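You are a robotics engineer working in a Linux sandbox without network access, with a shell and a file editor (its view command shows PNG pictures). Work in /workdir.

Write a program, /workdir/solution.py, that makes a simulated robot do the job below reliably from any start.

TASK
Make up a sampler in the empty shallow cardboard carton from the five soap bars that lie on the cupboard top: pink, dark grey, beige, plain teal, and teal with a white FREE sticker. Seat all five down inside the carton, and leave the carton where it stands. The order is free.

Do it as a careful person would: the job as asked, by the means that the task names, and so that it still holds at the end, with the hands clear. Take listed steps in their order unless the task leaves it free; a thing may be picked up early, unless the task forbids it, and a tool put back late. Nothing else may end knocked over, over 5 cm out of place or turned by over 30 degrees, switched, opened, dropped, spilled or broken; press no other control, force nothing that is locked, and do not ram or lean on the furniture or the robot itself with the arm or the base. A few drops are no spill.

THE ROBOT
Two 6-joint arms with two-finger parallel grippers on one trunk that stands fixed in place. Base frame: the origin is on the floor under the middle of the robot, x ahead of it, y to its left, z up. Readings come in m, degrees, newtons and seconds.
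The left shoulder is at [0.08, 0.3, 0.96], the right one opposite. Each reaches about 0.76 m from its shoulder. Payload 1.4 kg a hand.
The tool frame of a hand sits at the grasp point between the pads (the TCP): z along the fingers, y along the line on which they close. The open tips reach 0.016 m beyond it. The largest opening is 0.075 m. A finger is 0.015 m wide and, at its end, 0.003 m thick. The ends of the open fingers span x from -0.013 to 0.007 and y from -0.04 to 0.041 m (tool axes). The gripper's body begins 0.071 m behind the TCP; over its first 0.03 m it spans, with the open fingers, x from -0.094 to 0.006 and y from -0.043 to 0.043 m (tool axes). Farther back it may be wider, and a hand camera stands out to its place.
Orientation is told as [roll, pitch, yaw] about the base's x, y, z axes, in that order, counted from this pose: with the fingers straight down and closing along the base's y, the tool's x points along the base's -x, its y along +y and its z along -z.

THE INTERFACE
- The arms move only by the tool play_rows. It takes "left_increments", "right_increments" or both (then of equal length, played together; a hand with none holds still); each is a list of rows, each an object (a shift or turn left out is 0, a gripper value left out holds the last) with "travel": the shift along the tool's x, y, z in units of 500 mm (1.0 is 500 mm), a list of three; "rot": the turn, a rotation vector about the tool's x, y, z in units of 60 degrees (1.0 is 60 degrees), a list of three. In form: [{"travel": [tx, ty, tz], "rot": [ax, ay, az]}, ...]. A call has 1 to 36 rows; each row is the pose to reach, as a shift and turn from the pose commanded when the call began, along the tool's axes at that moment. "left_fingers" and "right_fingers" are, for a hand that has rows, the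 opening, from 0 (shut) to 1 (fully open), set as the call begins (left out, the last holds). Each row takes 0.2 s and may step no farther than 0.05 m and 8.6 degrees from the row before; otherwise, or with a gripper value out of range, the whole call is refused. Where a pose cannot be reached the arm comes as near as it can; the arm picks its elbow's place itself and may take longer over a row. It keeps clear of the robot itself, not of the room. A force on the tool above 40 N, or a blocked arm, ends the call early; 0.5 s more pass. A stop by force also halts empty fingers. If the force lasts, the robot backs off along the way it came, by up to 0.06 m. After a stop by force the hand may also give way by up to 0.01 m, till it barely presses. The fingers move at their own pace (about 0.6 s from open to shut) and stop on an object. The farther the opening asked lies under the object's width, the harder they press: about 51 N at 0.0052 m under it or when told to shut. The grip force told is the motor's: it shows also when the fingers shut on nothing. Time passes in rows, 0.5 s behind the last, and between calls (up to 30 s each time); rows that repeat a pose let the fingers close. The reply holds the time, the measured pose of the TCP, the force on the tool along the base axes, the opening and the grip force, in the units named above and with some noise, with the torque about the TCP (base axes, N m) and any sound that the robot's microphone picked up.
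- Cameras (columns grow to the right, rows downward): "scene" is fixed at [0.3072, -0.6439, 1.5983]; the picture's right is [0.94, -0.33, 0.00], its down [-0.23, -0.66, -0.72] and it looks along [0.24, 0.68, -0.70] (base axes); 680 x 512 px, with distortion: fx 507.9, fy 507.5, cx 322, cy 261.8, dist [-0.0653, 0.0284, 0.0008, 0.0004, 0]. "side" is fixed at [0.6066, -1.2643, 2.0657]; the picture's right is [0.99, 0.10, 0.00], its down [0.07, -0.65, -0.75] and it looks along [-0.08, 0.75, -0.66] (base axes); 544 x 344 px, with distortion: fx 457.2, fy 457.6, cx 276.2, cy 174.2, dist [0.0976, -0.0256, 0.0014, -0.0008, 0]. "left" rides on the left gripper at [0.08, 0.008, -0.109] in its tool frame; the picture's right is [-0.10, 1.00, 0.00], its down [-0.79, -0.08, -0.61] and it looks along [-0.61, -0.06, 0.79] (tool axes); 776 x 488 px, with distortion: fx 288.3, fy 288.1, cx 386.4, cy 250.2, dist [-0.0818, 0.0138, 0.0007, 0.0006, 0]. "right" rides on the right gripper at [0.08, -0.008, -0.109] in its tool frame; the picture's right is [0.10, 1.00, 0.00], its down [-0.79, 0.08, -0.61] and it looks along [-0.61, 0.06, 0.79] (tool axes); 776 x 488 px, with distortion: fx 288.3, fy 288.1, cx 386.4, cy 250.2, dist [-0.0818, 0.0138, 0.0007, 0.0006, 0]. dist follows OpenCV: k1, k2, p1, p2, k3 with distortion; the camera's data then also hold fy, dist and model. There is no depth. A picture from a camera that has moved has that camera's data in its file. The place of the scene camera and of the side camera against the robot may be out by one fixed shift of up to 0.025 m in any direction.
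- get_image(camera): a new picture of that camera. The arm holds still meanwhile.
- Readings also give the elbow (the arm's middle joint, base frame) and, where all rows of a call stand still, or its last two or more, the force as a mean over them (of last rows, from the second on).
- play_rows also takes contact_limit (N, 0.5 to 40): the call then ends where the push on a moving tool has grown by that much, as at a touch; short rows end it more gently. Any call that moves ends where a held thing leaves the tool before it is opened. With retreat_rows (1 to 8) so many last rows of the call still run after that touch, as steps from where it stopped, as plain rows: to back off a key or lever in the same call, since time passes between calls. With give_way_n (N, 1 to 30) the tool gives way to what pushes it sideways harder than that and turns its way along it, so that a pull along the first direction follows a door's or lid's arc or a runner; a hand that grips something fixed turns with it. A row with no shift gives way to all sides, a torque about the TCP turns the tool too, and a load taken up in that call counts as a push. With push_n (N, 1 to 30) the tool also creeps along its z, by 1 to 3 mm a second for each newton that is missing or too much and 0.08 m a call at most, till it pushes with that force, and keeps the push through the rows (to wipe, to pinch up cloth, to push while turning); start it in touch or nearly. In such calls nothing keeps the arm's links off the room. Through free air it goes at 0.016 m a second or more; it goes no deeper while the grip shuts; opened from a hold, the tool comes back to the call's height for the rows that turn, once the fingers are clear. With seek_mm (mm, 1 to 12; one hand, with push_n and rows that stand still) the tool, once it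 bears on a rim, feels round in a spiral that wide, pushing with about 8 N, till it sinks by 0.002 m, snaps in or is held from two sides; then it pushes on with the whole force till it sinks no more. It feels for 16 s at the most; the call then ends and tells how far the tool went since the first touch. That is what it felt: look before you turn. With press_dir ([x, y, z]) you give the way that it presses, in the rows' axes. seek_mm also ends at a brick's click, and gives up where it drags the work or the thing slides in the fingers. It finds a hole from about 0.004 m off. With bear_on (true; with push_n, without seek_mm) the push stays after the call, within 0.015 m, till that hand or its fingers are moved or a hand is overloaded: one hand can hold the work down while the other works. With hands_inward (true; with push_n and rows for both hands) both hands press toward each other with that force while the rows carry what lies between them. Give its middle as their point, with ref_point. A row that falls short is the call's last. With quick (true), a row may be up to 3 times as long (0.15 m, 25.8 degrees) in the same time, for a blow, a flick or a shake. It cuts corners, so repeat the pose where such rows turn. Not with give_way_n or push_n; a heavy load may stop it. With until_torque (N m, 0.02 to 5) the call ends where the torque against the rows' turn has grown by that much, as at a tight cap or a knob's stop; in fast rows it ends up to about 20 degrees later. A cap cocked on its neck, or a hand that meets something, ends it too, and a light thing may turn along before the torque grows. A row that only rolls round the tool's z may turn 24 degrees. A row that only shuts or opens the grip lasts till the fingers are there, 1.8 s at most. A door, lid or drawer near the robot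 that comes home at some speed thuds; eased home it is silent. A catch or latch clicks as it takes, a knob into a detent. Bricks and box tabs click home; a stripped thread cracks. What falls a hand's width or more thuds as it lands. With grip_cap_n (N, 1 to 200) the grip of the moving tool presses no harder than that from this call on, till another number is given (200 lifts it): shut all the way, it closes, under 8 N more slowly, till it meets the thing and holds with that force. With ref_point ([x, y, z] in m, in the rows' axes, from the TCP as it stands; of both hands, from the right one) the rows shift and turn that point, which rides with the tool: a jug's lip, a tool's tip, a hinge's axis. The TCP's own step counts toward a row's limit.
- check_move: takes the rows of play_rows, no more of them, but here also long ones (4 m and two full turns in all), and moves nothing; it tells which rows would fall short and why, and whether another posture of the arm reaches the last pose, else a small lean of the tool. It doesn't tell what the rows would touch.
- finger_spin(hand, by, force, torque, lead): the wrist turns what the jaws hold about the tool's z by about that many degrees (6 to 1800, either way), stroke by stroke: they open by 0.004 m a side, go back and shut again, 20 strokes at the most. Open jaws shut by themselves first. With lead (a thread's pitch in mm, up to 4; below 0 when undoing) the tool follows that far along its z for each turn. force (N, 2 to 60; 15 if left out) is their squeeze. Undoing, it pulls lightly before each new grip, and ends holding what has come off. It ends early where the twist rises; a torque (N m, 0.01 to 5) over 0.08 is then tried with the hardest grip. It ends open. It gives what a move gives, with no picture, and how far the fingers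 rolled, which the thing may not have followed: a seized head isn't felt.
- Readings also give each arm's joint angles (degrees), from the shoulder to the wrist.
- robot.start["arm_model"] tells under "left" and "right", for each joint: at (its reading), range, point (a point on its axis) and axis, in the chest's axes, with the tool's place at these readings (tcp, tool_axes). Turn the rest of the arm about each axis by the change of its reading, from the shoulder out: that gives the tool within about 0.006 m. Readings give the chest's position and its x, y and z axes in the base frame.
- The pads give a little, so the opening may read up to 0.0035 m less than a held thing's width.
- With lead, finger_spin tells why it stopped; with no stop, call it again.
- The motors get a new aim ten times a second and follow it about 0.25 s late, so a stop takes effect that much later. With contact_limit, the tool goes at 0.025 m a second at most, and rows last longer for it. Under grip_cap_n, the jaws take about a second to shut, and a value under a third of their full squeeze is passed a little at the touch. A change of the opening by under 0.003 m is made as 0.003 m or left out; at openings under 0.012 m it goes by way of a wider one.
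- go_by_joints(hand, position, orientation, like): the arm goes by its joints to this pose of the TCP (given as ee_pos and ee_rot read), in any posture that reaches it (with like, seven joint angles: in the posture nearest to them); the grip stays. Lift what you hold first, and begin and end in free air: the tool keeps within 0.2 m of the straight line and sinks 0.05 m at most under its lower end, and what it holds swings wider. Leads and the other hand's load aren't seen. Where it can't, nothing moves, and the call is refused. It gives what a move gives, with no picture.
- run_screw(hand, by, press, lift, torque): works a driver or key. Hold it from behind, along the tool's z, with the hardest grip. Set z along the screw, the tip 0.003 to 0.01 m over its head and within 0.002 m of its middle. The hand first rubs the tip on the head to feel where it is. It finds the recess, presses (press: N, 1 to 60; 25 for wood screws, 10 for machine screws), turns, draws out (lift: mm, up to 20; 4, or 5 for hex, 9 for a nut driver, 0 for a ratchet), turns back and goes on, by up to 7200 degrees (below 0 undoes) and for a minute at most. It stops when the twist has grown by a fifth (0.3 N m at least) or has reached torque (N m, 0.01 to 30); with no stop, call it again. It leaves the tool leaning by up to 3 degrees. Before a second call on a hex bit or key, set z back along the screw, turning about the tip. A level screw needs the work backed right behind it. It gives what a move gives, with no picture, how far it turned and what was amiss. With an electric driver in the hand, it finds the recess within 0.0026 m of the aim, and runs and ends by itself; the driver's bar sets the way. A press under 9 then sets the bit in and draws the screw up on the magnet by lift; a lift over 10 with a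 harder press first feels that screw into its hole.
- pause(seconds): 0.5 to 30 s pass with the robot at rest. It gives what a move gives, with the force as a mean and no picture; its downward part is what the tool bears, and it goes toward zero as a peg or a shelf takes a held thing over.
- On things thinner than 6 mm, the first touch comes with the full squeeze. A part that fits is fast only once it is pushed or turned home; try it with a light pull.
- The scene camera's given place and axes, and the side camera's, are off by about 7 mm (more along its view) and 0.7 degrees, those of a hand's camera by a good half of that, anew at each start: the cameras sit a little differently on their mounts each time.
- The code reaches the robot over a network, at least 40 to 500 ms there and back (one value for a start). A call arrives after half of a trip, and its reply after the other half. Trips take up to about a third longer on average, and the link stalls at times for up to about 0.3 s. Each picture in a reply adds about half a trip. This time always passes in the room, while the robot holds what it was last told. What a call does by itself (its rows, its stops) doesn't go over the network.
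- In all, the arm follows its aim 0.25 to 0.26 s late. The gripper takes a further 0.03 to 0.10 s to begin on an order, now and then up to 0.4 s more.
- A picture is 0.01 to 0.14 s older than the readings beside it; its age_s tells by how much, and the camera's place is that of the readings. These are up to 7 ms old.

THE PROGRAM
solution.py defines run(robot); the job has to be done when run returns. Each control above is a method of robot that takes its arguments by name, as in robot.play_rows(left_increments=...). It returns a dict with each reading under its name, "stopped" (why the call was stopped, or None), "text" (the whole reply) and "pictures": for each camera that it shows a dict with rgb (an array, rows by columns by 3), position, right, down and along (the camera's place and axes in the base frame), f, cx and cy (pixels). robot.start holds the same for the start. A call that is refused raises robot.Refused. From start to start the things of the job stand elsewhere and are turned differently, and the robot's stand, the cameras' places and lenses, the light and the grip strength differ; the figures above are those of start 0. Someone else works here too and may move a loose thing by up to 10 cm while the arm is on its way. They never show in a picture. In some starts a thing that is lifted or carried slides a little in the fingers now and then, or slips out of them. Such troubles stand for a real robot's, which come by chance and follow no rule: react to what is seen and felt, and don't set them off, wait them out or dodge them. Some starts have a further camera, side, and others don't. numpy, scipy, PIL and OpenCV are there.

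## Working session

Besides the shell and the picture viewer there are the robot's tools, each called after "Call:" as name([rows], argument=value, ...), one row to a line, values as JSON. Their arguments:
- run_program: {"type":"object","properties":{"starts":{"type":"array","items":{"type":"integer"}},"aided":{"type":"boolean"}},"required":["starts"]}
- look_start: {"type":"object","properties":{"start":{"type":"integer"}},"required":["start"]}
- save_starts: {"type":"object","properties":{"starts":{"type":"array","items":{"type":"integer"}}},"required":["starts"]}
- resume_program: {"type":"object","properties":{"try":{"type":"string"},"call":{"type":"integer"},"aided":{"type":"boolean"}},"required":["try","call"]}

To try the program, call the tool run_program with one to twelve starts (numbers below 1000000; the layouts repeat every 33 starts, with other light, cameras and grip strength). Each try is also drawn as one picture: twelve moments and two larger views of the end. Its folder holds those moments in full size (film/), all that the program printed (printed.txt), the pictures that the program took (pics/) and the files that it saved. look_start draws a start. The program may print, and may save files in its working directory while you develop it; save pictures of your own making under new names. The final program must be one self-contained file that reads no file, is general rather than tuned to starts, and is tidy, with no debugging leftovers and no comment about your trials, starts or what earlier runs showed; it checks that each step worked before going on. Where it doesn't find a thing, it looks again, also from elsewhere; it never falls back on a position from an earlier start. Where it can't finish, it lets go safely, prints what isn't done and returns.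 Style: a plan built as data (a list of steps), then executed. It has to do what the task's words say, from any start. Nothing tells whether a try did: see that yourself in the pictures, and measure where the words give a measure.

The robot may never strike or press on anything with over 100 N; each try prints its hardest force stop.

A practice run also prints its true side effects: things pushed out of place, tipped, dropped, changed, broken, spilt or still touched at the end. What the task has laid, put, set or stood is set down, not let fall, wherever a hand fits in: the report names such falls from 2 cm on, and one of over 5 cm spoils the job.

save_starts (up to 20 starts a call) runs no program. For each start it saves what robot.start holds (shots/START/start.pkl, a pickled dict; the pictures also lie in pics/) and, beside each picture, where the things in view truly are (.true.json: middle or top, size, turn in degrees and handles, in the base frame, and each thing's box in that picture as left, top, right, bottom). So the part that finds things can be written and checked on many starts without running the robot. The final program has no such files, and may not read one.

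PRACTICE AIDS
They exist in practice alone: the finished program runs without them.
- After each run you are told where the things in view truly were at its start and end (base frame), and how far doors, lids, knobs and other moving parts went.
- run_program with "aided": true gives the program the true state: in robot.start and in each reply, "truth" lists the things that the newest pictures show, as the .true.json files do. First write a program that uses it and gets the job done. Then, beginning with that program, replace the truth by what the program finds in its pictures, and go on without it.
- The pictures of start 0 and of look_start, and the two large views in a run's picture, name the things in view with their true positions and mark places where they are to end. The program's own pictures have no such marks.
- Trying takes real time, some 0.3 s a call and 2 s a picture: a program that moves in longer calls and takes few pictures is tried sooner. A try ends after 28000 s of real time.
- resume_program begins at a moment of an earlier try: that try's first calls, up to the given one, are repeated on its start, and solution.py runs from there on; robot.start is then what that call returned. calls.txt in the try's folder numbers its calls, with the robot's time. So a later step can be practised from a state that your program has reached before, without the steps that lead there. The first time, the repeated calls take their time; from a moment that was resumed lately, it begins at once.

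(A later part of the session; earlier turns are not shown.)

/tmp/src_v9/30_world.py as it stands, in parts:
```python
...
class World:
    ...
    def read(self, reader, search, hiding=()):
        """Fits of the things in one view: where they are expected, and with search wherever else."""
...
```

```bash
cd /workdir && sed -n 18,100p src/50_plan.py; cat dev/mc.py; cat dev/t33.py; cat dev/ed.py
```

```text
def slot_grid(level, yaws, spacing):
    """Poses in which a bar could lie in one layer, in the carton's frame."""
    slots = []
    for yaw in np.radians(yaws):
        play = INSIDE - 0.004 - abs(flat(0, 0, 0, yaw)[:2, :2]) @ BAR[:2]
        if play.min() >= 0:
            axes = [np.linspace(-p, p, 1 + 2 * round(p / spacing)) for p in play]
            slots.append(rigid((0, 0, yaw), lattice(*axes, [WALL + BAR[2] * (1 + 2 * level) - CARTON[2]])))
    return np.concatenate(slots)


SLOTS = slot_grid(0, (0, 75, 90, 105), 0.006), slot_grid(1, range(0, 180, 15), 0.009)


def finger_room(slots, others):
    """For each pair of bars, the gap that is left between them for a finger."""
    def one_way(a, b):
        points = put(inv(a)[:, None] @ b, corners(BAR)[::2])[..., :2]
        gaps = np.maximum(points.min(2), -points.max(2)) - BAR[:2]
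        return np.maximum(gaps[..., 0] + 0.006, gaps[..., 1])
    return np.minimum(one_way(slots, others), one_way(others, slots).T)


def footing(slots, bars):
    """How far each slot's middle lies within what these bars would hold up."""
    spots = lattice(np.linspace(-0.054, 0.054, 19), np.linspace(-0.027, 0.027, 10), [0])
    borne = np.zeros((len(slots), len(spots)), bool)
    for bar in bars:
        borne |= (abs(put(inv(bar) @ slots, spots)[..., :2]) < BAR[:2] - 0.002).all(2)
    angles = np.linspace(0, 2 * np.pi, 16, endpoint=False)
    outwards = spots[:, :2] @ np.array([np.cos(angles), np.sin(angles)])
    return np.where(borne[..., None], outwards, -1).max(1).min(1)


def pushes_on(bar, spots, slants, lengths):
    """Strokes against the ends of a bar and against spots along its sides."""
    sides = [((x, y * BAR[1], 0), -y * np.pi / 2) for x in spots for y in (-1, 1)]
    sides += [((x * BAR[0], y / 2, 0), (1 + x) * np.pi / 2) for x in (-1, 1) for y in spots]
    return [Stroke(bar[:3, :3] @ spot, length * flat(0, 0, 0, yaw_of(bar) + inward + slant)[:3, 0], False)
            for spot, inward in sides for slant in np.radians(slants) for length in lengths]


def drags_on(bar, spots, lengths):
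    """Strokes to all sides from what is uppermost over spots along a bar."""
    height = (BAR / np.maximum(abs(bar[2, :3]), 1e-6)).min()
    return [Stroke(spot * bar[:3, 0] + height * UP, length * flat(0, 0, 0, heading)[:3, 0], True)
            for spot in spots for heading in np.radians(range(0, 360, 30)) for length in lengths]


def slides(bar, strokes, radius):
    """The poses that a bar passes through, by stroke, guess and time; friction holds it at about that radius."""
    spot, travel, _ = (np.array(column)[:, None] for column in zip(*strokes))
    guesses = np.array([[-1], [0], [1]])
    spot = spot + 0.002 * guesses * np.cross(UP, travel) / np.linalg.norm(travel, axis=2, keepdims=True)
    lever, step, turn, poses = spot, travel / 6, 0, []
    for count in range(1, 7):
        turn = turn + UP * np.cross(lever, step) / (radius**2 + (spot**2).sum(2, keepdims=True))
        lever = put(rigid(turn), spot[..., None, :])[..., 0, :]
        poses.append(rigid(turn, bar[:3, 3] + spot + count * step - lever) @ shifted(bar, -bar[:3, 3]))
    return np.stack(poses, 2)


def squareness(bar, stroke, end):
    """Cosine of the angle at which a stroke meets the side of the bar, at its beginning or at its end."""
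    inward = -np.trunc(stroke.spot @ bar[:3, :3] / BAR * 1.001)
    return min(pose[:3, :3] @ inward @ stroke.travel for pose in (bar, end)) / np.linalg.norm(stroke.travel)


class Planner:
    """Builds the list of steps that fills the carton: three bars on its floor and two on them."""

    def __init__(self, world, failures, slipped):
        self.arms, self.ground, self.failures = world.arms, world.ground, failures
        self.things, self.slipped, self.margins = world.flattened(), dict(slipped), ROOMY
        self.carton = self.things["carton"]
        self.away = self.carton[:3, 0] * np.sign(self.carton[:2, 0] @ self.carton[:2, 3])

    def plan(self):
        """The steps as far as they can be foreseen, which is up to the first shove."""
        plan = []
        while len(plan) < 12 and all(step.action == "carry" for step in plan):
            steps = self.clear_up() or self.next_steps()
from t10 import *
def gen(seed):
    rng=np.random.default_rng(seed); s=int(rng.integers(20)) if seed%2 else int(rng.choice([0,17,3,4,16,5,6,13,19,9])); T0=layout(s); c=others_of(s); cl=fake_clutter(c)
    while True:
        T={}; off=np.r_[rng.uniform(-.015,.015,2),0]
        for n in sorted(T0,key=lambda n:n!='carton'):
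            for _ in range(200):
                p=T0[n]; q=flat(*(p[:3,3]+off+np.r_[rng.uniform(-.02,.02,2)*(1 if n=='carton' else 2),0]),rng.uniform(-np.pi,np.pi))
                if n=='carton' or (not in_carton(T['carton'],q) and clearance(put(q,BAR_POINTS),{**T,**cl})>.02 and q[0,3]<.75): T[n]=q; break
        if len(T)==6: return s,T,c,rng
def fits(T,n,q):
    c=T['carton']; l=put(inv(c)@q,corners(BAR))
    if in_carton(c,q) and (abs(l[:,:2])>INSIDE).any(): return False
    same=[p for k,p in T.items() if k not in(n,'carton') and abs(p[2,3]-q[2,3])<.008]
    return not same or clearance(put(q,BAR_POINTS),dict(enumerate(same)))>-.001
def close_up(P,row):
    for before, name in zip(row, row[1:]):
        P.things[name] = shifted(P.things[name], max(P.span(P.things[before])[1] - P.span(P.things[name])[0], 0) * P.away)
def sim(seed,verbose=False):
    s,T,c,rng=gen(seed); log=[]; t0=time.time(); w=World(ideal()); w.clutter=fake_clutter(c); c0=T['carton']; tmax=0
    w.stays={n:Stay(n,p) for n,p in T.items()}; w.note_ground()
    for k in range(36):
        w.stays={n:Stay(n,p) for n,p in T.items()}; P=Planner(w,[],{})
        if not P.bars(None): break
        t=time.time(); st=P.next_steps(); tight=P.margins is TIGHT; tmax=max(tmax,time.time()-t)
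        if not st: break
        st=st[0]; log.append('!'*tight+show(st)); goal=T['carton']@st.goal
        for _ in range(50):
            if st.action=='carry': q=flat(*(goal[:3,3]+np.r_[rng.normal(0,.003,2),0]),yaw_of(goal)+rng.normal(0,.03))
            else:
                inside=in_carton(T['carton'],goal); d=np.cross(UP,st.how.travel)/np.linalg.norm(st.how.travel)
                tr=st.how.travel*(1+rng.normal(-.003,.002)/np.linalg.norm(st.how.travel))+d*rng.normal(0,.002)
                q=slides(T[st.name],[Stroke(st.how.spot+d*rng.normal(0,.002),tr,st.how.drag)],(.02 if inside else .064)*np.exp(rng.normal(0,.2)))[0,rng.integers(3) if st.how.drag else 1,-1]
            if fits(T,st.name,q): break
        else: q=goal
        lev=level_of(T['carton'],T[st.name]); row=P.row(lev) if st.action=='shove' and lev is not None else []
        P.things[st.name]=q; close_up(P,row); T={n:P.things[n] for n in T}
    left=[n for n in NAMES if level_of(T['carton'],T[n]) is None]
    print(seed,'L%d'%s,'carton(%.0f,%.0f|%.0f)'%(*c0[:2,3]*1000,np.degrees(yaw_of(c0))),'%.0fs max%.0fs'%(time.time()-t0,tmax),len(log),'FAIL '+str(left) if left else 'ok','tight'*any('!' in l for l in log),' '.join(log) if left or verbose or len(log)>20 else '',flush=True)
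    return T,w
if __name__=='__main__':
    a=sys.argv[1:]
    if a[0]=='v': 
        for seed in a[1:]: sim(int(seed),True)
    else:
        for seed in range(*map(int,a)): sim(seed)
from t32 import *
for seed in map(int,sys.argv[1:]):
    T,w=restore(seed); c=T['carton']; w.stays={'carton':Stay('carton',c)}
    print(seed,c[:2,3],np.degrees(yaw_of(c)))
    P=Planner(w,[],{}); sg=c[:3,0]@P.away
    for d in np.arange(-.065,-.01,.006):
        slots=SLOTS[0][(abs(SLOTS[0][:,0,0])<.01)]; slots=slots[abs(P.depth(slots)-d)<.003]; out=[]
        for P.margins in (ROOMY,TIGHT):
            P.things={'carton':c}; pl=P.placing(c@slots,P.things).min((0,1)); out.append('place %s'%pl)
        slot=slots[len(slots)//2]
        for P.margins in (ROOMY,TIGHT,Margins(0,-.002)):
            P.things={'carton':c,'pink':c@slot}; st=P.push(0)
            out.append('push '+(show(st[0])+' %.1f'%stroke_options(st[0].arm,c@slot,st[0].how,{'carton':c},P.margins)[0].cost if st else '-'))
        print('  %.0f'%(P.depth(slot)*1000),*out,flush=True)
def sub(f,a,b,n=1):
    s=open(f).read(); assert s.count(a)>=1,(f,a); open(f,'w').write(s.replace(a,b) if n==0 else s.replace(a,b,n))
def between(f,a,b,new):
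    s=open(f).read(); i=s.index(a); j=s.index(b,i) if b else len(s); open(f,'w').write(s[:i]+new+s[j:])
G,V,W,R,P,M,J=['/workdir/src/'+n+'.py' for n in '10_geometry 20_vision 30_world 40_reach 50_plan 60_motion 70_job'.split()]
```

```bash
cd /workdir && cat src/70_job.py
```

```text
# --------------------------------------------------------------------------------------- job

# Poses of the left hand (x, y, z, heading, lean); the right hand's are their mirror images.
PARK = (0.30, 0.40, 1.10, 10, 35)
SURVEY = ((0.42, 0.30, 1.06, 0, 25), (0.40, 0.33, 0.99, 25, 8), (0.46, 0.29, 1.00, -45, 25),
          (0.58, 0.24, 1.03, 0, 35), (0.50, 0.14, 1.02, 15, 35), (0.44, 0.14, 1.06, -35, 25))
SEARCH = ((0.36, 0.26, 1.04, 0, 5), (0.55, 0.36, 1.03, 10, 30), (0.62, 0.30, 1.02, -10, 42),
          (0.56, 0.08, 1.03, -25, 38), (0.42, 0.04, 1.03, -40, 12))
# Small departures from a planned place that may make setting down easier.
NUDGES = lattice(*[np.arange(-2, 3) * 0.003] * 2, np.radians([-3, 0, 3]))


def posture(arm, x, y, z, heading, lean):
    return hand_pose((x, y * arm.side, z), np.radians(heading) * arm.side, np.radians(lean))


def feasible(option, what):
    if np.isinf(option.cost):
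        raise Outdated(f"there is no way to {what}")
    return option


class Job:
    """Executes steps, and checks by sight and by feel that each has worked."""

    def __init__(self, robot):
        self.drive = Driver(robot)
        self.world = World([Arm(name, robot.start) for name in ("left", "right")])
        self.things = {}                      # as last seen, and as the arm that saw them has to take them
        self.held, self.grip = None, None     # the bar last taken, and while it is held the tool in its frame
        self.out = set(self.world.arms)       # the arms that are not parked
        self.slipped = {}                     # bars taken up and not set down since, and the tries to regain each

    # Getting about

    def load(self):
        """The points that ride with the working hand."""
        hand = hand_points(OPEN)
        return hand if self.grip is None else np.vstack([hand, put(inv(self.grip), BAR_POINTS)])

    def ceiling(self):
        return max([RIM, *(top_of(name, pose) for name, pose in self.world.poses().items() if name != "carton")])

    def rise(self, arm):
        """Lift the hand until it is clear of everything."""
        for _ in range(3):
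            tool = self.drive.tool(arm)
            lack = self.ceiling() + 0.014 - lowest(tool, self.load())
            if lack > 0.004:
                self.drive.line(arm, hover(arm, tool[None], lack * UP, 0)[0][0], 0.015)

    def go(self, arm, pose):
        for other in self.out - {arm}:
            self.park(other)
        self.out.add(arm)
        self.rise(arm)
        self.drive.swing(arm, pose, self.load(), self.ceiling())

    def park(self, arm):
        self.rise(arm)
        self.drive.swing(arm, posture(arm, *PARK), self.load(), self.ceiling())
        self.out.discard(arm)

    def over(self, arm, option):
        """Come to rest over the place of an option."""
        if differ(self.drive.tool(arm), option.over, 0.025, 12):
            self.go(arm, option.over)
        self.drive.settle(arm, option.over)

    def down(self, arm, option, shares):
        self.drive.stages(arm, option.over, option.tool, shares)
        if self.drive.settle(arm, option.tool, (0.0015, 0.002, 0.004, 0.004)) > 0.008:
            raise Trouble(f"the {arm.name} hand did not get down to its place")

    def up(self, arm, option):
        self.drive.stages(arm, option.tool, option.over, (0.4, 1))
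        self.rise(arm)

    # Looking

    def survey(self):
        """Look over the whole top with both hands, and from more places if something is missing."""
        views = []
        for tour in (SURVEY, SEARCH):
            for arm in self.world.arms:
                closer = [pose for point in self.world.astray.values() for pose in vantages(arm, point)]
                for pose in [posture(arm, *pose) for pose in tour] + closer * (tour is SEARCH):
                    self.go(arm, shifted(pose, max(RIM + 0.045 - lowest(pose, self.load()), 0) * UP))
                    views.append(self.drive.view(arm))
            self.world.survey(views)
            if len(self.world.stays) > len(NAMES) and not self.world.astray:
                break

    def look(self, arm, search=False):
        """Take a picture from where the hand is; tells which things it shows."""
        reader, hiding = Reader(self.drive.view(arm)), []
        if self.grip is not None:
            grip = reader.fit_held(self.world.faces[self.held], self.grip)
            self.grip = self.grip if grip is None else grip
            hiding = [(arm.tool(reader.view.joints) @ inv(self.grip), BAR + 0.003)]
        shown = self.world.observe(reader, search, hiding)
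        self.things = self.world.seen_from(reader.view)
        return shown

    def viewpoints(self, arm, name):
        """Pairs (arm, pose) from which to look at a thing; the other arm's help where little shows to this one."""
        def hidden(viewer, tool):
            label = put(pose, lattice(*np.linspace(-LABEL_HALF, LABEL_HALF, 5).T, [BAR[2]]))
            return in_sight((tool @ viewer.mount)[:3, 3], label, self.world.solids([name])).mean() < 0.5

        pose, viewers = self.world.stays[name].pose, self.world.arms if self.grip is None else [arm]
        pairs = [(viewer, shifted(tool, max(self.ceiling() + 0.025 - lowest(tool, self.load()), 0) * UP))
                 for viewer in viewers for tool in vantages(viewer, pose[:3, 3])]
        return sorted(pairs, key=lambda pair: (name != "carton" and hidden(*pair), pair[0] is not arm))

    def find(self, arm, *names, from_here=True):
        """See things from where the hand is, or else from elsewhere."""
        shown = self.look(arm, search=self.grip is None) if from_here else set()
        for name in names:
            for viewer, pose in self.viewpoints(arm, name):
                if name not in shown:
                    self.go(viewer, pose)
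                    shown |= self.look(viewer, search=self.grip is None)
            if name not in shown:
                raise Trouble(f"the {name} is not where it was")
        return self.things[names[0]]

    def others(self, *names):
        return {name: pose for name, pose in self.things.items() if name not in names}

    # Steps

    def do(self, step):
        """Execute a step; tells whether the things now lie as the plan has foreseen."""
        before = self.things = self.world.flattened()
        if step.name in self.slipped:
            self.slipped[step.name] += 1
        try:
            {"carry": self.carry, "shove": self.shove}[step.action](step)
        except Trouble as trouble:
            if not isinstance(trouble, Outdated):
                self.world.lose(step.name, self.drive.tool(step.arm))
            raise
        after = self.world.flattened()
        foreseen = {**before, step.name: after["carton"] @ step.goal}
        return foreseen.keys() == after.keys() and not any(differ(after[n], foreseen[n], 0.004, 4) for n in after)

    def carry(self, step):
        """Take a bar to its goal; if that fails with the bar still in hand, put it back."""
        arm, name = step.arm, step.name
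        origin, bar = self.approach(arm, name, step.how)
        try:
            self.take(arm, name, origin, bar)
            self.place(arm, name, step.goal)
        except Trouble:
            if self.holds(arm):
                self.rise(arm)
                self.over(arm, origin)
                self.down(arm, origin, (0.3, 0.6, 0.85, 1))
                self.release(arm, name, origin, bar)
            raise

    def holds(self, arm):
        return self.grip is not None and abs(self.drive.width(arm) - 2 * BAR[1]) < 0.005

    def approach(self, arm, name, grip):
        """Bring the open fingers down round a bar; tells by which option, and where the bar lies."""
        def aim():
            for margins in (DOING, WEDGED)[:1 + (name in self.slipped or name in self.world.astray)]:
                option = pick_option(arm, grip, self.things[name], self.others(name), margins)
                if np.isfinite(option.cost):
                    break
            return feasible(option, f"take the {name} bar")

        self.over(arm, aim())
        for again in range(4):
            bar, option = self.find(arm, name), aim()
            self.over(arm, option)
            self.drive.stages(arm, option.over, option.tool, (0.3, 0.5))
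            shown = self.look(arm, search=True)
            if (name in shown or again) and not differ(self.things[name], bar, 0.008, 6):
                break
            self.rise(arm)
        else:
            raise Trouble(f"the {name} bar keeps moving")
        change = aligned(self.things[name], bar) @ inv(bar)
        option = Option(option.cost, change @ option.tool, change @ option.over)
        self.down(arm, option, (0.55, 0.85, 1))
        return option, change @ bar

    def take(self, arm, name, option, bar):
        self.drive.fingers(arm, 0)
        self.held, self.grip = name, gripped(inv(bar) @ self.drive.tool(arm))
        if not self.holds(arm):
            raise Trouble(f"the fingers did not close on the {name} bar")
        del self.world.stays[name], self.things[name]
        self.slipped[name] = 0
        self.up(arm, option)

    def place(self, arm, name, goal):
        """Set the held bar down at a goal in the carton's frame."""
        def slot():
            return self.things["carton"] @ goal

        def aim():
            slots = slot() @ rigid(np.outer(NUDGES[:, 2], UP), NUDGES * (1, 1, 0))
            departure = ((NUDGES / (0.005, 0.005, 0.07)) ** 2).sum(1)
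            options = place_options(arm, self.grip, slots, self.things, DOING, FINE_SLANTS)
            return feasible(cheapest(options, departure), f"set the {name} bar down")

        self.over(arm, aim())
        for _ in range(3):
            if in_carton(np.eye(4), goal):
                self.find(arm, "carton")
            else:
                self.look(arm)
            aimed, grip, option = slot(), self.grip, aim()
            self.over(arm, option)
            self.drive.stages(arm, option.over, option.tool, (0.15, 0.35))
            self.look(arm)
            if not self.holds(arm):
                raise Trouble(f"the {name} bar has slipped out")
            if not differ(slot(), aimed, 0.005, 3) and not differ(inv(self.grip), inv(grip), 0.004, 4):
                break
            self.rise(arm)
        change = slot() @ inv(aimed)
        option = Option(option.cost, change @ option.tool, change @ option.over)
        self.down(arm, option, (0.45, 0.7, 0.9, 1))
        self.release(arm, name, option, aimed)
        self.find(arm, name)

    def release(self, arm, name, option, slot):
        bar = self.drive.tool(arm) @ inv(self.grip)
        self.drive.fingers(arm, RELEASE)
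        self.grip = None
        self.world.stays[name] = Stay(name, flat(*bar[:2, 3], slot[2, 3], yaw_of(bar)))
        self.world.astray.pop(name, None)
        self.slipped.pop(name, None)
        self.up(arm, option)
        self.drive.fingers(arm, OPEN, 1)

    def shove(self, step):
        """Slide a bar with the shut fingers."""
        def check():
            if differ(self.things[name], planned, 0.008, 6):
                raise Outdated(f"the {name} bar has moved")

        arm, name, stroke = step.arm, step.name, step.how
        planned, names = self.things[name], [name, "carton"][:1 + in_carton(np.eye(4), step.goal)]
        bar = self.find(arm, *names, from_here=False)
        check()
        row = self.world.packed() if in_carton(self.things["carton"], bar) and not stroke.drag else [name]
        begin, end = stroke_options(arm, bar, stroke, self.others(*row), DOING)
        feasible(begin, f"shove the {name} bar")
        self.drive.fingers(arm, 0, 1)
        self.over(arm, begin)
        self.look(arm, search=True)
        check()
        self.down(arm, begin, (0.3, 0.6, 0.85, 1))
        if stroke.drag:
            self.drive.drag(arm, end.tool)
            self.rise(arm)
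        else:
            count = 1 + int(gap(begin.tool, end.tool) / 0.016)
            self.drive.stages(arm, begin.tool, end.tool, np.arange(1, count + 1) / count)
            self.drive.settle(arm, end.tool)
            self.up(arm, end)
        self.drive.fingers(arm, OPEN, 1)
        self.world.stays[name] = Stay(name, aligned(self.things["carton"] @ step.goal, bar))
        if not differ(self.find(arm, *names, from_here=False), bar, np.linalg.norm(stroke.travel) / 4, 5):
            raise Outdated(f"the {name} bar did not slide")

    def let_go(self):
        """Open the hands where they are, and take them out of the way."""
        self.grip = None
        for arm, _ in itertools.product(list(self.out), range(3)):
            with contextlib.suppress(Trouble):
                if arm in self.out:
                    if 0.01 < self.drive.width(arm) < RELEASE - 0.003:
                        self.drive.fingers(arm, RELEASE)
                    self.park(arm)
                    self.drive.fingers(arm, OPEN, 1)

    def undone(self):
        """The bars that are not known to lie seated in the carton."""
        poses = self.world.poses()
        return [name for name in NAMES
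                if name not in poses or "carton" not in poses or level_of(poses["carton"], poses[name]) is None]


def gripped(tool):
    """The tool in the frame of a bar, once the closing fingers have centred and squared that."""
    squared = rigid(np.cross(tool[:3, 1], (0, np.sign(tool[1, 1]), 0))) @ tool
    squared[:3, 3] = tool[:3, 3] * (1, 0, 1)
    return squared


def run(robot):
    job, failures, lost = Job(robot), [], True
    for _ in range(60):
        step = None
        try:
            if lost:
                job.survey()
            plan = Planner(job.world, failures, job.slipped).plan() if "carton" in job.world.stays else []
            if not plan and (lost or not job.undone()) or len(failures) > 12:
                break
            lost = not plan
            for step in plan:
                if not job.do(step):
                    break
        except Trouble as trouble:
            print(f"Planning anew: {trouble}.")
            failures += [step] if step else []
            lost = not isinstance(trouble, Outdated)
            job.let_go()
    job.let_go()
    undone = job.undone()
    print(f"Not seated in the carton: {', '.join(undone)}." if undone else "All five bars are seated in the carton.")
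    for name in job.slipped:
        print(f"The {name} bar has slipped from the fingers and could not be taken up again.")
```

```bash
cd /workdir && cat dev/t10.py; cat dev/t32.py; cat src/60_motion.py; sed -n 1,400p src/30_world.py | grep -nE 'def |class |ground'
```

```text
from lib import *
GN=[(l,o) for l in (0,14,26,37,46) for o in (0,18,35)]
def show(st):
    g=st.goal; how=GN[[x is st.how for x in GRIPS].index(True)] if st.action=='carry' else ((st.how.spot[:2]*1000).astype(int).tolist(),(st.how.travel[:2]*1000).astype(int).tolist())
    lev=level_of(np.eye(4),g)
    return f"{'D' if st.action=='shove' and st.how.drag else st.action[0]}:{st.name[:3]}:{st.arm.name[0].upper()}{how}>{'T' if lev is None else lev}({g[0,3]*1000:.0f},{g[1,3]*1000:.0f},{np.degrees(yaw_of(g))%180:.0f})".replace(' ','')
def plan_for(T,c):
    w=World(ideal()); w.stays={n:Stay(n,p) for n,p in T.items()}; w.note_ground(); w.clutter=fake_clutter(c); P=Planner(w,[],{}); t=time.time(); plan=P.plan()
    return P,plan,time.time()-t
if __name__=='__main__':
  for s in map(int,sys.argv[1:]):
    P,plan,t=plan_for(layout(s),others_of(s)); print(s,'%.0fs'%t,'LEFT %s'%P.bars(None) if P.bars(None) else 'ok',' '.join(map(show,plan)),flush=True)
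from mc import *
np.set_printoptions(precision=2,suppress=True,linewidth=200)
def restore(seed):
    T,g,d=pickle.load(open('cache/mc%d.pkl'%seed,'rb')); w=World(ideal()); w.stays={n:Stay(n,p) for n,p in T.items()}; w.ground=g
    k=Clutter.__new__(Clutter); k.distances=d[0]; w.clutter={k:rigid(shift=(TOP+CARTON[2])*UP)}; return T,w
if __name__=='__main__':
  for seed in map(int,sys.argv[1:]):
    T,w=restore(seed); P=Planner(w,[],{}); P.margins=TIGHT; name='plain teal'; bar=T[name]; others=P.without(name)
    spots,resting=P.spots(others)
    def remoteness(poses):
        turns = abs((yaw_of(poses)[:, None] - yaw_of(spots) + np.pi / 2) % np.pi - np.pi / 2)
        ways = np.linalg.norm(poses[:, None, :2, 3] - spots[:, :2, 3], axis=2) + 0.04 * turns
        return (3 + resting.min((0, 1)) / 2 + 30 * ways).min(1)
    print(seed,bar[:2,3],np.degrees(yaw_of(bar)),'rem',remoteness(bar[None]))
    strokes=pushes_on(bar,(-.05,-.04,-.02,0,.02,.04,.05),(-45,-30,0,30,45),(.03,.06,.09)); out=[]
    for st in strokes:
        e=slides(bar,[st],.064)[0,1,-1]; rem=remoteness(e[None])[0]
        if rem>remoteness(bar[None])+.5: continue
        for arm in P.arms:
            c=stroke_options(arm,bar,st,others,TIGHT)[0].cost
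            if np.isfinite(c):
                room=P.footprint_room(e[None],others)[0]; pl=P.placing(e[None],others,[(0,0)]).min()
                out.append((pl,rem,c,arm.name,(st.spot@bar[:3,:3]*1000)[:2].round(),(st.travel[:2]*1000).round(),(e[:2,3]*1000).round(),round(np.degrees(yaw_of(e))%180),'room',round(room*1000),'ground',round(P.on_ground(e[None])[0]*1000)))
    print(len(out),'feasible'); 
    for o in sorted(out,key=lambda o:(o[0],o[1]))[:12]: print('   %.1f %.1f %.1f'%o[:3],*o[3:])


# ------------------------------------------------------------------------------------ motion

FRICTION = np.radians([0.2, 0.72, 0.3, 0.15, 0.3, 0.22])    # by how much each joint trails its aim


class Trouble(Exception):
    """A step went wrong, and the things may now lie anywhere."""


class Outdated(Trouble):
    """A step no longer fits the things as they have just been seen."""


class Driver:
    """Moves the arms to true poses, by way of their error models and readings."""

    def __init__(self, robot):
        self.robot, self.reply = robot, robot.start
        self.leads = {"left": np.zeros(6), "right": np.zeros(6)}

    def joints(self, arm):
        return arm.invert(arm.reading(self.reply))

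    def tool(self, arm):
        return arm.tool(self.joints(arm))

    def width(self, arm):
        return self.reply[arm.name + "_width"]

    def view(self, arm):
        return View(arm, self.robot.get_image(camera=arm.name)["pictures"][arm.name], self.width(arm))

    def led(self, arm, poses):
        """Steps to the poses, with each joint aimed ahead of its way by what friction holds it back."""
        joints, lead, steps = self.joints(arm), self.leads[arm.name], []
        origin = inv(arm.frames(joints + lead)[-1])
        for goal in arm.invert(np.array(poses)):
            joints, lead = goal, np.clip(lead + 2 * (goal - joints), -FRICTION, FRICTION)
            steps.append(unscrew(origin @ arm.frames(joints + lead)[-1]))
        self.leads[arm.name] = lead
        return steps

    def play(self, arm, poses, **options):
        """Pass through poses, given as they should read, and come to rest at the last."""
        poses = list(poses) + [poses[-1]]
        for first in range(0, len(poses), 36):
            steps = self.led(arm, poses[first:first + 36])
            rows = [{"travel": (s[3:] / 0.5).tolist(), "rot": (np.degrees(s[:3]) / 60).tolist()} for s in steps]
            try:
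                self.reply = self.robot.play_rows(**{arm.name + "_increments": rows}, **options)
            except self.robot.Refused as refusal:
                raise Trouble(f"the {arm.name} arm refused to move: {refusal}") from refusal
            if self.reply["stopped"]:
                raise Trouble(f"the {arm.name} arm was stopped: {self.reply['stopped']}")

    def follow(self, arm, way, stride, **options):
        """Play way(share), for share from 0 to 1, in as few rows as the stride allows."""
        for count in itertools.count(1):
            poses = [way(share) for share in np.linspace(0, 1, count + 1)]
            if all(np.all(np.less(apart(a, b), (stride, 4 * stride))) for a, b in zip(poses, poses[1:])):
                return self.play(arm, poses[1:], **options)

    def swing(self, arm, pose, points, ceiling):
        """Go by the joints, in an arc that keeps the points (tool frame) well over the ceiling."""
        begin, end = self.joints(arm), arm.joints_for(pose)
        length = max(apart(self.tool(arm), pose) * np.array([1, 0.1]))

        def way(share):
            joints = begin + share * (end - begin)
            tool = arm.tool(joints)
            lack = max(ceiling + 0.035 - lowest(tool, points), 0) * min(min(share, 1 - share) * length / 0.04, 1)
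            joints[1] -= lack / np.linalg.norm(tool[:2, 3] - arm.foot[:2])
            return arm.frames(joints)[-1]

        self.follow(arm, way, 0.023)

    def line(self, arm, pose, stride=0.005):
        begin, end = arm.reading(self.reply), arm.frames(arm.joints_for(pose))[-1]
        self.follow(arm, lambda share: blend(begin, end, share), stride)

    def settle(self, arm, pose, limits=(0.003,)):
        """Work off what the soft joints have left undone, ever more warily; tells how far off the tool remains."""
        for within, share in zip(limits, (1, 1, 0.5, 0.5)):
            if np.all(np.less(apart(self.tool(arm), pose), (within, 7 * within))):
                break
            self.line(arm, blend(self.tool(arm), pose, share))
        return gap(self.tool(arm), pose)

    def stages(self, arm, begin, end, shares):
        """Go along a line in stages, each of which makes up for what the last fell short."""
        for share in shares:
            self.line(arm, blend(begin, end, share))

    def drag(self, arm, pose):
        """Go along a line, bearing down lightly all the way."""
        begin, end = arm.reading(self.reply), arm.frames(arm.joints_for(pose))[-1]
        way = blend(begin, end, np.maximum(np.arange(-8, 17) / 16, 0))
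        self.play(arm, way, push_n=2, press_dir=(-begin[2, :3]).tolist())

    def fingers(self, arm, width, rows=4):
        share = float(np.clip(width / OPEN, 0, 1))
        self.play(arm, [arm.reading(self.reply)] * rows, **{arm.name + "_fingers": share})
        return self.width(arm)
19:class Stay:
22:    def __init__(self, name, pose, sighted=False):
26:class Sighting:
29:    def __init__(self, stay, seen, fit):
35:    def misfit(self, pose):
38:    def surprise(self, view):
46:class World:
49:    def __init__(self, arms):
51:        self.ground, self.clutter = np.zeros((0, 1, 2), np.float32), {}
55:    def poses(self):
58:    def flattened(self):
64:    def note_ground(self):
68:        self.ground = cv2.convexHull(np.float32(np.concatenate([self.ground, *feet])))
70:    def solids(self, but=()):
73:    def resting(self, stay):
84:    def solve(self, tolerances=(4, 4, 4)):
93:            def add(index, change, misfit, scale=np.inf):
132:    def read(self, reader, search, hiding=()):
134:        def hides(fit, pose):
149:    def packed(self):
155:    def begin(self, name, fit):
160:    def observe(self, reader, search=False, hiding=()):
186:    def seen_from(self, view):
191:    def regroup(self, seen, before):
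193:        def agree(view, fit, best):
214:    def lose(self, name, hand):
218:    def hunt(self, views, name):
220:        def possible(pose, view):
225:        def support(fit):
241:    def survey(self, views):
269:            self.note_ground()
270:            self.clutter = {Clutter(views, self.poses(), self.ground): rigid(shift=(TOP + CARTON[2]) * UP)}
273:def alike(name, pose, fit, within):
279:def sight_gap(view, pose, other):
285:def overlap(pose, other):
290:def in_carton(carton, pose):
```

```bash
cd /workdir && ls shots | tr '\n' ' '; ls runs | tr '\n' ' '; ls runs/035_start29; python3 - <<'E'
import json,glob
f=glob.glob('/workdir/shots/0/pics/*true.json'); print(f); print(open(f[0]).read()[:1500])
E
```

```text
0 1 10 11 12 13 14 15 16 17 18 19 2 3 4 5 6 7 8 9 002_start0 003_start0 004_start12 004_start14 004_start7 004_start8 005_start0 006_start0 007_start0 007_start13 007_start14 008_start2 009_start0 009_start2 010_start0 011_start1 011_start10 011_start16 011_start17 011_start19 011_start3 011_start5 011_start7 012_start1 013_start1 014_start1 015_start1 016_start1 016_start3 016_start4 016_start5 016_start6 016_start7 017_start0 017_start16 017_start17 017_start3 017_start4 018_start16 018_start8 018_start9 019_start10 019_start11 019_start2 019_start49 020_start12 020_start13 020_start14 020_start15 020_start18 020_start19 020_start34 020_start40 021_start12 021_start13 021_start14 021_start15 021_start18 021_start19 022_start12 023_start18 024_start12 024_start14 024_start35 024_start41 025_start34 025_start38 025_start40 025_start43 026_start43 027_start34 027_start38 027_start43 028_start20 028_start21 028_start22 028_start23 028_start24 028_start25 029_start21 030_start21 030_start22 030_start55 031_start66 031_start68 031_start69 031_start70 031_start71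 031_start77 031_start81 031_start82 031_start83 031_start84 031_start85 031_start90 032_start100 032_start105 032_start106 032_start107 032_start108 032_start109 032_start111 032_start112 032_start113 032_start119 032_start122 032_start99 033_start132 033_start135 033_start136 033_start140 033_start146 033_start149 034_start165 034_start168 034_start169 034_start181 034_start182 034_start186 034_start187 034_start198 035_start26 035_start27 035_start28 035_start29 035_start30 035_start31 035_start32 calls.txt
film
film.png
pics
printed.txt
solution.py
['/workdir/shots/0/pics/000_side.true.json', '/workdir/shots/0/pics/000_scene.true.json', '/workdir/shots/0/pics/000_right.true.json', '/workdir/shots/0/pics/000_left.true.json']
{"time_s": 0.0, "things": [{"name": "soap bar", "centre": [0.476, 0.223, 0.87], "size": [0.115, 0.061, 0.021], "yaw": 94.0, "tilt": 0, "foot_top_z": [0.86, 0.881], "box": [272, 143, 287, 161]}, {"name": "soap carton", "centre": [0.67, 0.019, 0.891], "size": [0.262, 0.158, 0.062], "yaw": 8.0, "tilt": 0, "foot_top_z": [0.86, 0.922], "box": [290, 164, 366, 206]}, {"name": "soap bar", "centre": [0.494, -0.327, 0.87], "size": [0.115, 0.061, 0.021], "yaw": -94.0, "tilt": 0, "foot_top_z": [0.86, 0.881], "box": [257, 243, 282, 274]}, {"name": "soap bar", "centre": [0.586, 0.347, 0.87], "size": [0.115, 0.061, 0.021], "yaw": 12.0, "tilt": 0, "foot_top_z": [0.86, 0.881], "box": [294, 129, 322, 141]}, {"name": "soap bar", "centre": [0.726, 0.278, 0.87], "size": [0.115, 0.061, 0.021], "yaw": -88.0, "tilt": 0, "foot_top_z": [0.86, 0.881], "box": [332, 139, 348, 156]}, {"name": "stickered soap bar", "centre": [0.606, -0.298, 0.87], "size": [0.115, 0.061, 0.021], "yaw": 69.0, "tilt": 0, "foot_top_z": [0.86, 0.881], "box": [289, 239, 320, 269]}, {"name": "right cupboard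 door", "centre": [0.431, -0.424, 0.67], "handles": [[0.384, -0.196, 0.73]], "moves": "turns", "axis": [0.0, 0.0, 1.0], "pivot": [0.422, -0.699, 0.67], "now": 0.0, "shut_open": [0.0, 108.0], "box": [231, 243, 256, 350]}, {"name": "left cupboard door", "centre": [0.431, 0.124, 0.67], "handles": [[0.384, -0.103, 0.73]], "moves": "turns", "axis": [0.0, 0.0, -1.0], "pivot": [0.422, 0.398, 0.67], "now": 0.0, "shut_open": [0.0, 108.0
```

Call:
save_starts(starts=[20,21,22,23,24,25,26,27,28,29,30,31,32])

```text
shots/20: start.pkl, pics/000_scene.true.json, pics/000_right.true.json, pics/000_left.true.json, pics/000_side.true.json
shots/21: start.pkl, pics/000_scene.true.json, pics/000_right.true.json, pics/000_left.true.json, pics/000_side.true.json
shots/22: start.pkl, pics/000_scene.true.json, pics/000_right.true.json, pics/000_left.true.json, pics/000_side.true.json
shots/23: start.pkl, pics/000_scene.true.json, pics/000_right.true.json, pics/000_left.true.json, pics/000_side.true.json
shots/24: start.pkl, pics/000_scene.true.json, pics/000_right.true.json, pics/000_left.true.json, pics/000_side.true.json
shots/25: start.pkl, pics/000_scene.true.json, pics/000_right.true.json, pics/000_left.true.json, pics/000_side.true.json
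shots/26: start.pkl, pics/000_scene.true.json, pics/000_right.true.json, pics/000_left.true.json, pics/000_side.true.json
shots/27: start.pkl, pics/000_scene.true.json, pics/000_right.true.json, pics/000_left.true.json, pics/000_side.true.json
shots/28: start.pkl, pics/000_scene.true.json, pics/000_right.true.json, pics/000_left.true.json, pics/000_side.true.json
shots/29: start.pkl, pics/000_scene.true.json, pics/000_right.true.json, pics/000_left.true.json, pics/000_side.true.json
shots/30: start.pkl, pics/000_scene.true.json, pics/000_right.true.json, pics/000_left.true.json, pics/000_side.true.json
shots/31: start.pkl, pics/000_scene.true.json, pics/000_right.true.json, pics/000_left.true.json, pics/000_side.true.json
shots/32: start.pkl, pics/000_scene.true.json, pics/000_right.true.json, pics/000_left.true.json, pics/000_side.true.json
```

```bash
cd /workdir && cat dev/lib.py; sed -n 1,80p src/30_world.py; sed -n 241,340p src/30_world.py
```

```text
import build
open('/tmp/libsrc.py','w').write(build.source())
exec(compile(build.source(),'/tmp/libsrc.py','exec'))
import pickle,time,sys
np.set_printoptions(precision=2,suppress=True,linewidth=200)
def truth_poses(tr):
    bars=[t for t in tr if t['name']=='soap bar']; k=dict(zip(NAMES[:4],bars))
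    for t in tr:
        if t['name']=='soap carton': k['carton']=t
        if t['name']=='stickered soap bar': k['stickered teal']=t
    return {n:flat(*t['centre'][:2],TOP+(CARTON if n=='carton' else BAR)[2],np.radians(t['yaw'])) for n,t in k.items()}
def perr(a,b):
    return np.r_[(a[:3,3]-b[:3,3])*1000,(np.degrees(yaw_of(a)-yaw_of(b))+90)%180-90]
import json,glob
def layout(s):
    out={}
    for f in sorted(glob.glob(f'/workdir/shots/{s}/pics/*.true.json'),key=lambda f:'scene' not in f):
        for t in json.load(open(f))['things']: out[(t['name'],tuple(t['centre']))]=t
    T=list(out.values()); bars=[t for t in T if t['name']=='soap bar']
    right=[t for t in bars if t['centre'][1]<0]; left=sorted([t for t in bars if t['centre'][1]>0],key=lambda t:t['centre'][0])
    k={'dark grey':right[0]}; k.update(zip(('pink','beige','plain teal'),left))
    for t in T:
        if t['name']=='soap carton': k['carton']=t
        if t['name']=='stickered soap bar': k['stickered teal']=t
    return {n:flat(*t['centre'][:2],TOP+(CARTON if n=='carton' else BAR)[2],np.radians(t['yaw'])) for n,t in k.items()}
ST0=pickle.load(open('/workdir/shots/0/start.pkl','rb'))
def ideal(): return [Arm(h,ST0) for h in('left','right')]

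def others_of(s):
    out={}
    for f in glob.glob(f'/workdir/shots/{s}/pics/*.true.json'):
        for t in json.load(open(f))['things']: out[t['name']]=t
    return np.array(out['kitchen scale']['centre'][:2])
def fake_clutter(c):
    taken=(abs(PLAN-c)<(.115,.09)).all(2)|(abs(PLAN-c-(.202,.16))<(.02,.033)).all(2)
    k=Clutter.__new__(Clutter); k.distances=(cv2.distanceTransform(np.uint8(~taken),cv2.DIST_L2,5)-1)*CELL
    return {k:rigid(shift=(TOP+CARTON[2])*UP)}


# ------------------------------------------------------------------------------------- world

WOBBLE = np.repeat([0.003, 0.0008], 3)        # what the arm model leaves unexplained in one view
SURE = 0.92                                   # quality from which one fit is believed by itself
DOUBT = np.repeat([0.2, 0.03], 3)             # how wrong the first guess of a pose may be
# Where to seek a thing that has not been seen since it was moved.
JOLTS = rigid(np.outer([0, 0.18, -0.18, 0, 0, 0.36, -0.36], UP), np.outer([0, 0, 0, 0.01, -0.01, 0, 0], (0, 1, 0)))

# Planes in which a fallen bar's label may lie, about the place where it fell, and the grid laid in them.
FALLS = [rigid(heading * UP) @ rigid((tilt, 0, 0)) @ rigid(shift=offset * UP)
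         for tilt, sides, layers in zip(np.radians([0, 25, 50, 85]), (1, 8, 10, 12), (2, 3, 5, 5))
         for heading in np.arange(sides) * 2 * np.pi / sides
         for offset in (np.arange(layers) - layers / 2 + 0.5) * 0.035]
FALL_GRID = lattice(*[np.arange(-50, 51) * CELL] * 2).reshape(101, 101, 2)


class Stay:
    """A thing for as long as it lies in one place."""

    def __init__(self, name, pose, sighted=False):
        self.name, self.pose, self.first, self.sighted = name, pose, pose, sighted


class Sighting:
    """A fit as a whitened measurement of a pose in the camera's frame."""

    def __init__(self, stay, seen, fit):
        values, vectors = np.linalg.eigh(fit.hessian)
        values = np.sqrt(np.maximum(values, 1e-6))
        self.stay, self.seen, self.unseen = stay, seen, inv(seen)
        self.root, self.rest = (vectors * values).T, vectors.T @ fit.gradient / values

    def misfit(self, pose):
        return self.root @ unscrew(self.unseen @ pose) + self.rest

    def surprise(self, view):
        """By how many standard deviations this differs from what was known before."""
        pose = inv(view.pose) @ self.stay.pose
        slack = self.root @ np.c_[adjoint(inv(pose)) * 1.5 * WOBBLE, np.diag(np.repeat([0.015, 0.001], 3))]
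        misfit = self.misfit(pose)
        return np.sqrt(misfit @ np.linalg.solve(np.eye(6) + slack @ slack.T, misfit))


class World:
    """What is known of the things and of the arms' errors, fitted to all views together."""

    def __init__(self, arms):
        self.arms, self.views, self.stays, self.grippers = arms, [], {}, {}
        self.ground, self.clutter = np.zeros((0, 1, 2), np.float32), {}
        self.faces = dict.fromkeys(NAMES, FRONT)    # which face of each bar is up
        self.astray = {}                            # bars that may have tumbled, and about where

    def poses(self):
        return {name: stay.pose for name, stay in self.stays.items()}

    def flattened(self):
        """The poses of all things, with those that lie nearly flat laid exactly so."""
        rests = {name: self.resting(stay)[0] for name, stay in self.stays.items()}
        return self.clutter | {name: rests[name] if pose[2, 2] > 0.995 and gap(pose, rests[name]) < 0.006 else pose
                               for name, pose in self.poses().items()}

    def note_ground(self):
        """Widen the part of the top that is known to bear things."""
        feet = [put(pose, corners(half_of(name)))[:, None, :2]
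                for name, pose in self.poses().items() if name == "carton" or abs(pose[2, 3] - TOP - BAR[2]) < 0.004]
        self.ground = cv2.convexHull(np.float32(np.concatenate([self.ground, *feet])))

    def solids(self, but=()):
        return [box for name, stay in self.stays.items() if name not in but for box in solids_of(name, stay.pose)]

    def resting(self, stay):
        """The nearest pose in which the thing would lie flat on something, and how surely it does."""
        x, y, z = stay.pose[:3, 3]
        levels, spread = [TOP + half_of(stay.name)[2]], 1.0
        if stay.name != "carton" and "carton" in self.stays and in_carton(self.stays["carton"].pose, stay.pose):
            levels, spread = FLOOR + BAR[2] * np.array([1, 3, 5]), 4.0
        if stay.name in self.astray and not lies_flat(stay.first):
            spread = 200.0
    def survey(self, views):
        """Take in views of a still scene afresh, going over them again as the arms become better known."""
        before, packed = self.poses(), self.packed()
        self.views += [view for view in views if view not in self.views]
        for arm in self.arms:
            fit = arm not in self.grippers and fit_gripper([view for view in views if view.arm is arm])
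            if fit:
                self.grippers[arm] = Sighting(None, fit.pose, fit)
                arm.seat = inv(fit.pose @ arm.mount)
        for turn in range(3):
            for view in views:
                view.sightings = []
                view.locate()
            self.regroup([(view, fit) for view in views for fit in self.read(Reader(view), turn < 2)], before)
            self.solve((1000, 300, 100, 30, 10, 4, 4))
            if turn < 2 and "carton" not in self.stays:
                pose = find_carton(np.mean([Reader(view).carton_votes() for view in views], axis=0))
                if pose is not None:
                    self.stays["carton"] = Stay("carton", aligned(pose, before.get("carton", pose)))
            for name in self.astray:
                fit = turn == 1 and name not in self.stays and self.hunt(views, name)
                if fit:
                    before[name] = self.begin(name, fit).pose
        self.astray = {name: point for name, point in self.astray.items()
                       if name not in self.stays or not lies_flat(self.stays[name].first)}
        if "carton" in self.stays:
            for name, pose in packed.items():
                self.stays.setdefault(name, Stay(name, self.stays["carton"].pose @ pose))
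            self.note_ground()
            self.clutter = {Clutter(views, self.poses(), self.ground): rigid(shift=(TOP + CARTON[2]) * UP)}


def alike(name, pose, fit, within):
    """Whether a fit may be of the thing that lies at this pose."""
    distance, angle = apart(pose, fit.pose)
    return (name == "carton") == (fit.name == "carton") and distance < within and angle < 0.5


def sight_gap(view, pose, other):
    """How far the nearer of two poses lies off the line of sight to the other."""
    rays = np.array([pose[:3, 3], other[:3, 3]]) - view.pose[:3, 3]
    return np.linalg.norm(np.cross(*rays)) / np.linalg.norm(rays, axis=1).max()


def overlap(pose, other):
    """Whether of two bars lying so one would hide the other's label."""
    return np.linalg.norm(pose[:2, 3] - other[:2, 3]) < 0.04


def in_carton(carton, pose):
    return (abs((inv(carton) @ pose)[:2, 3]) < CARTON[:2]).all()
```

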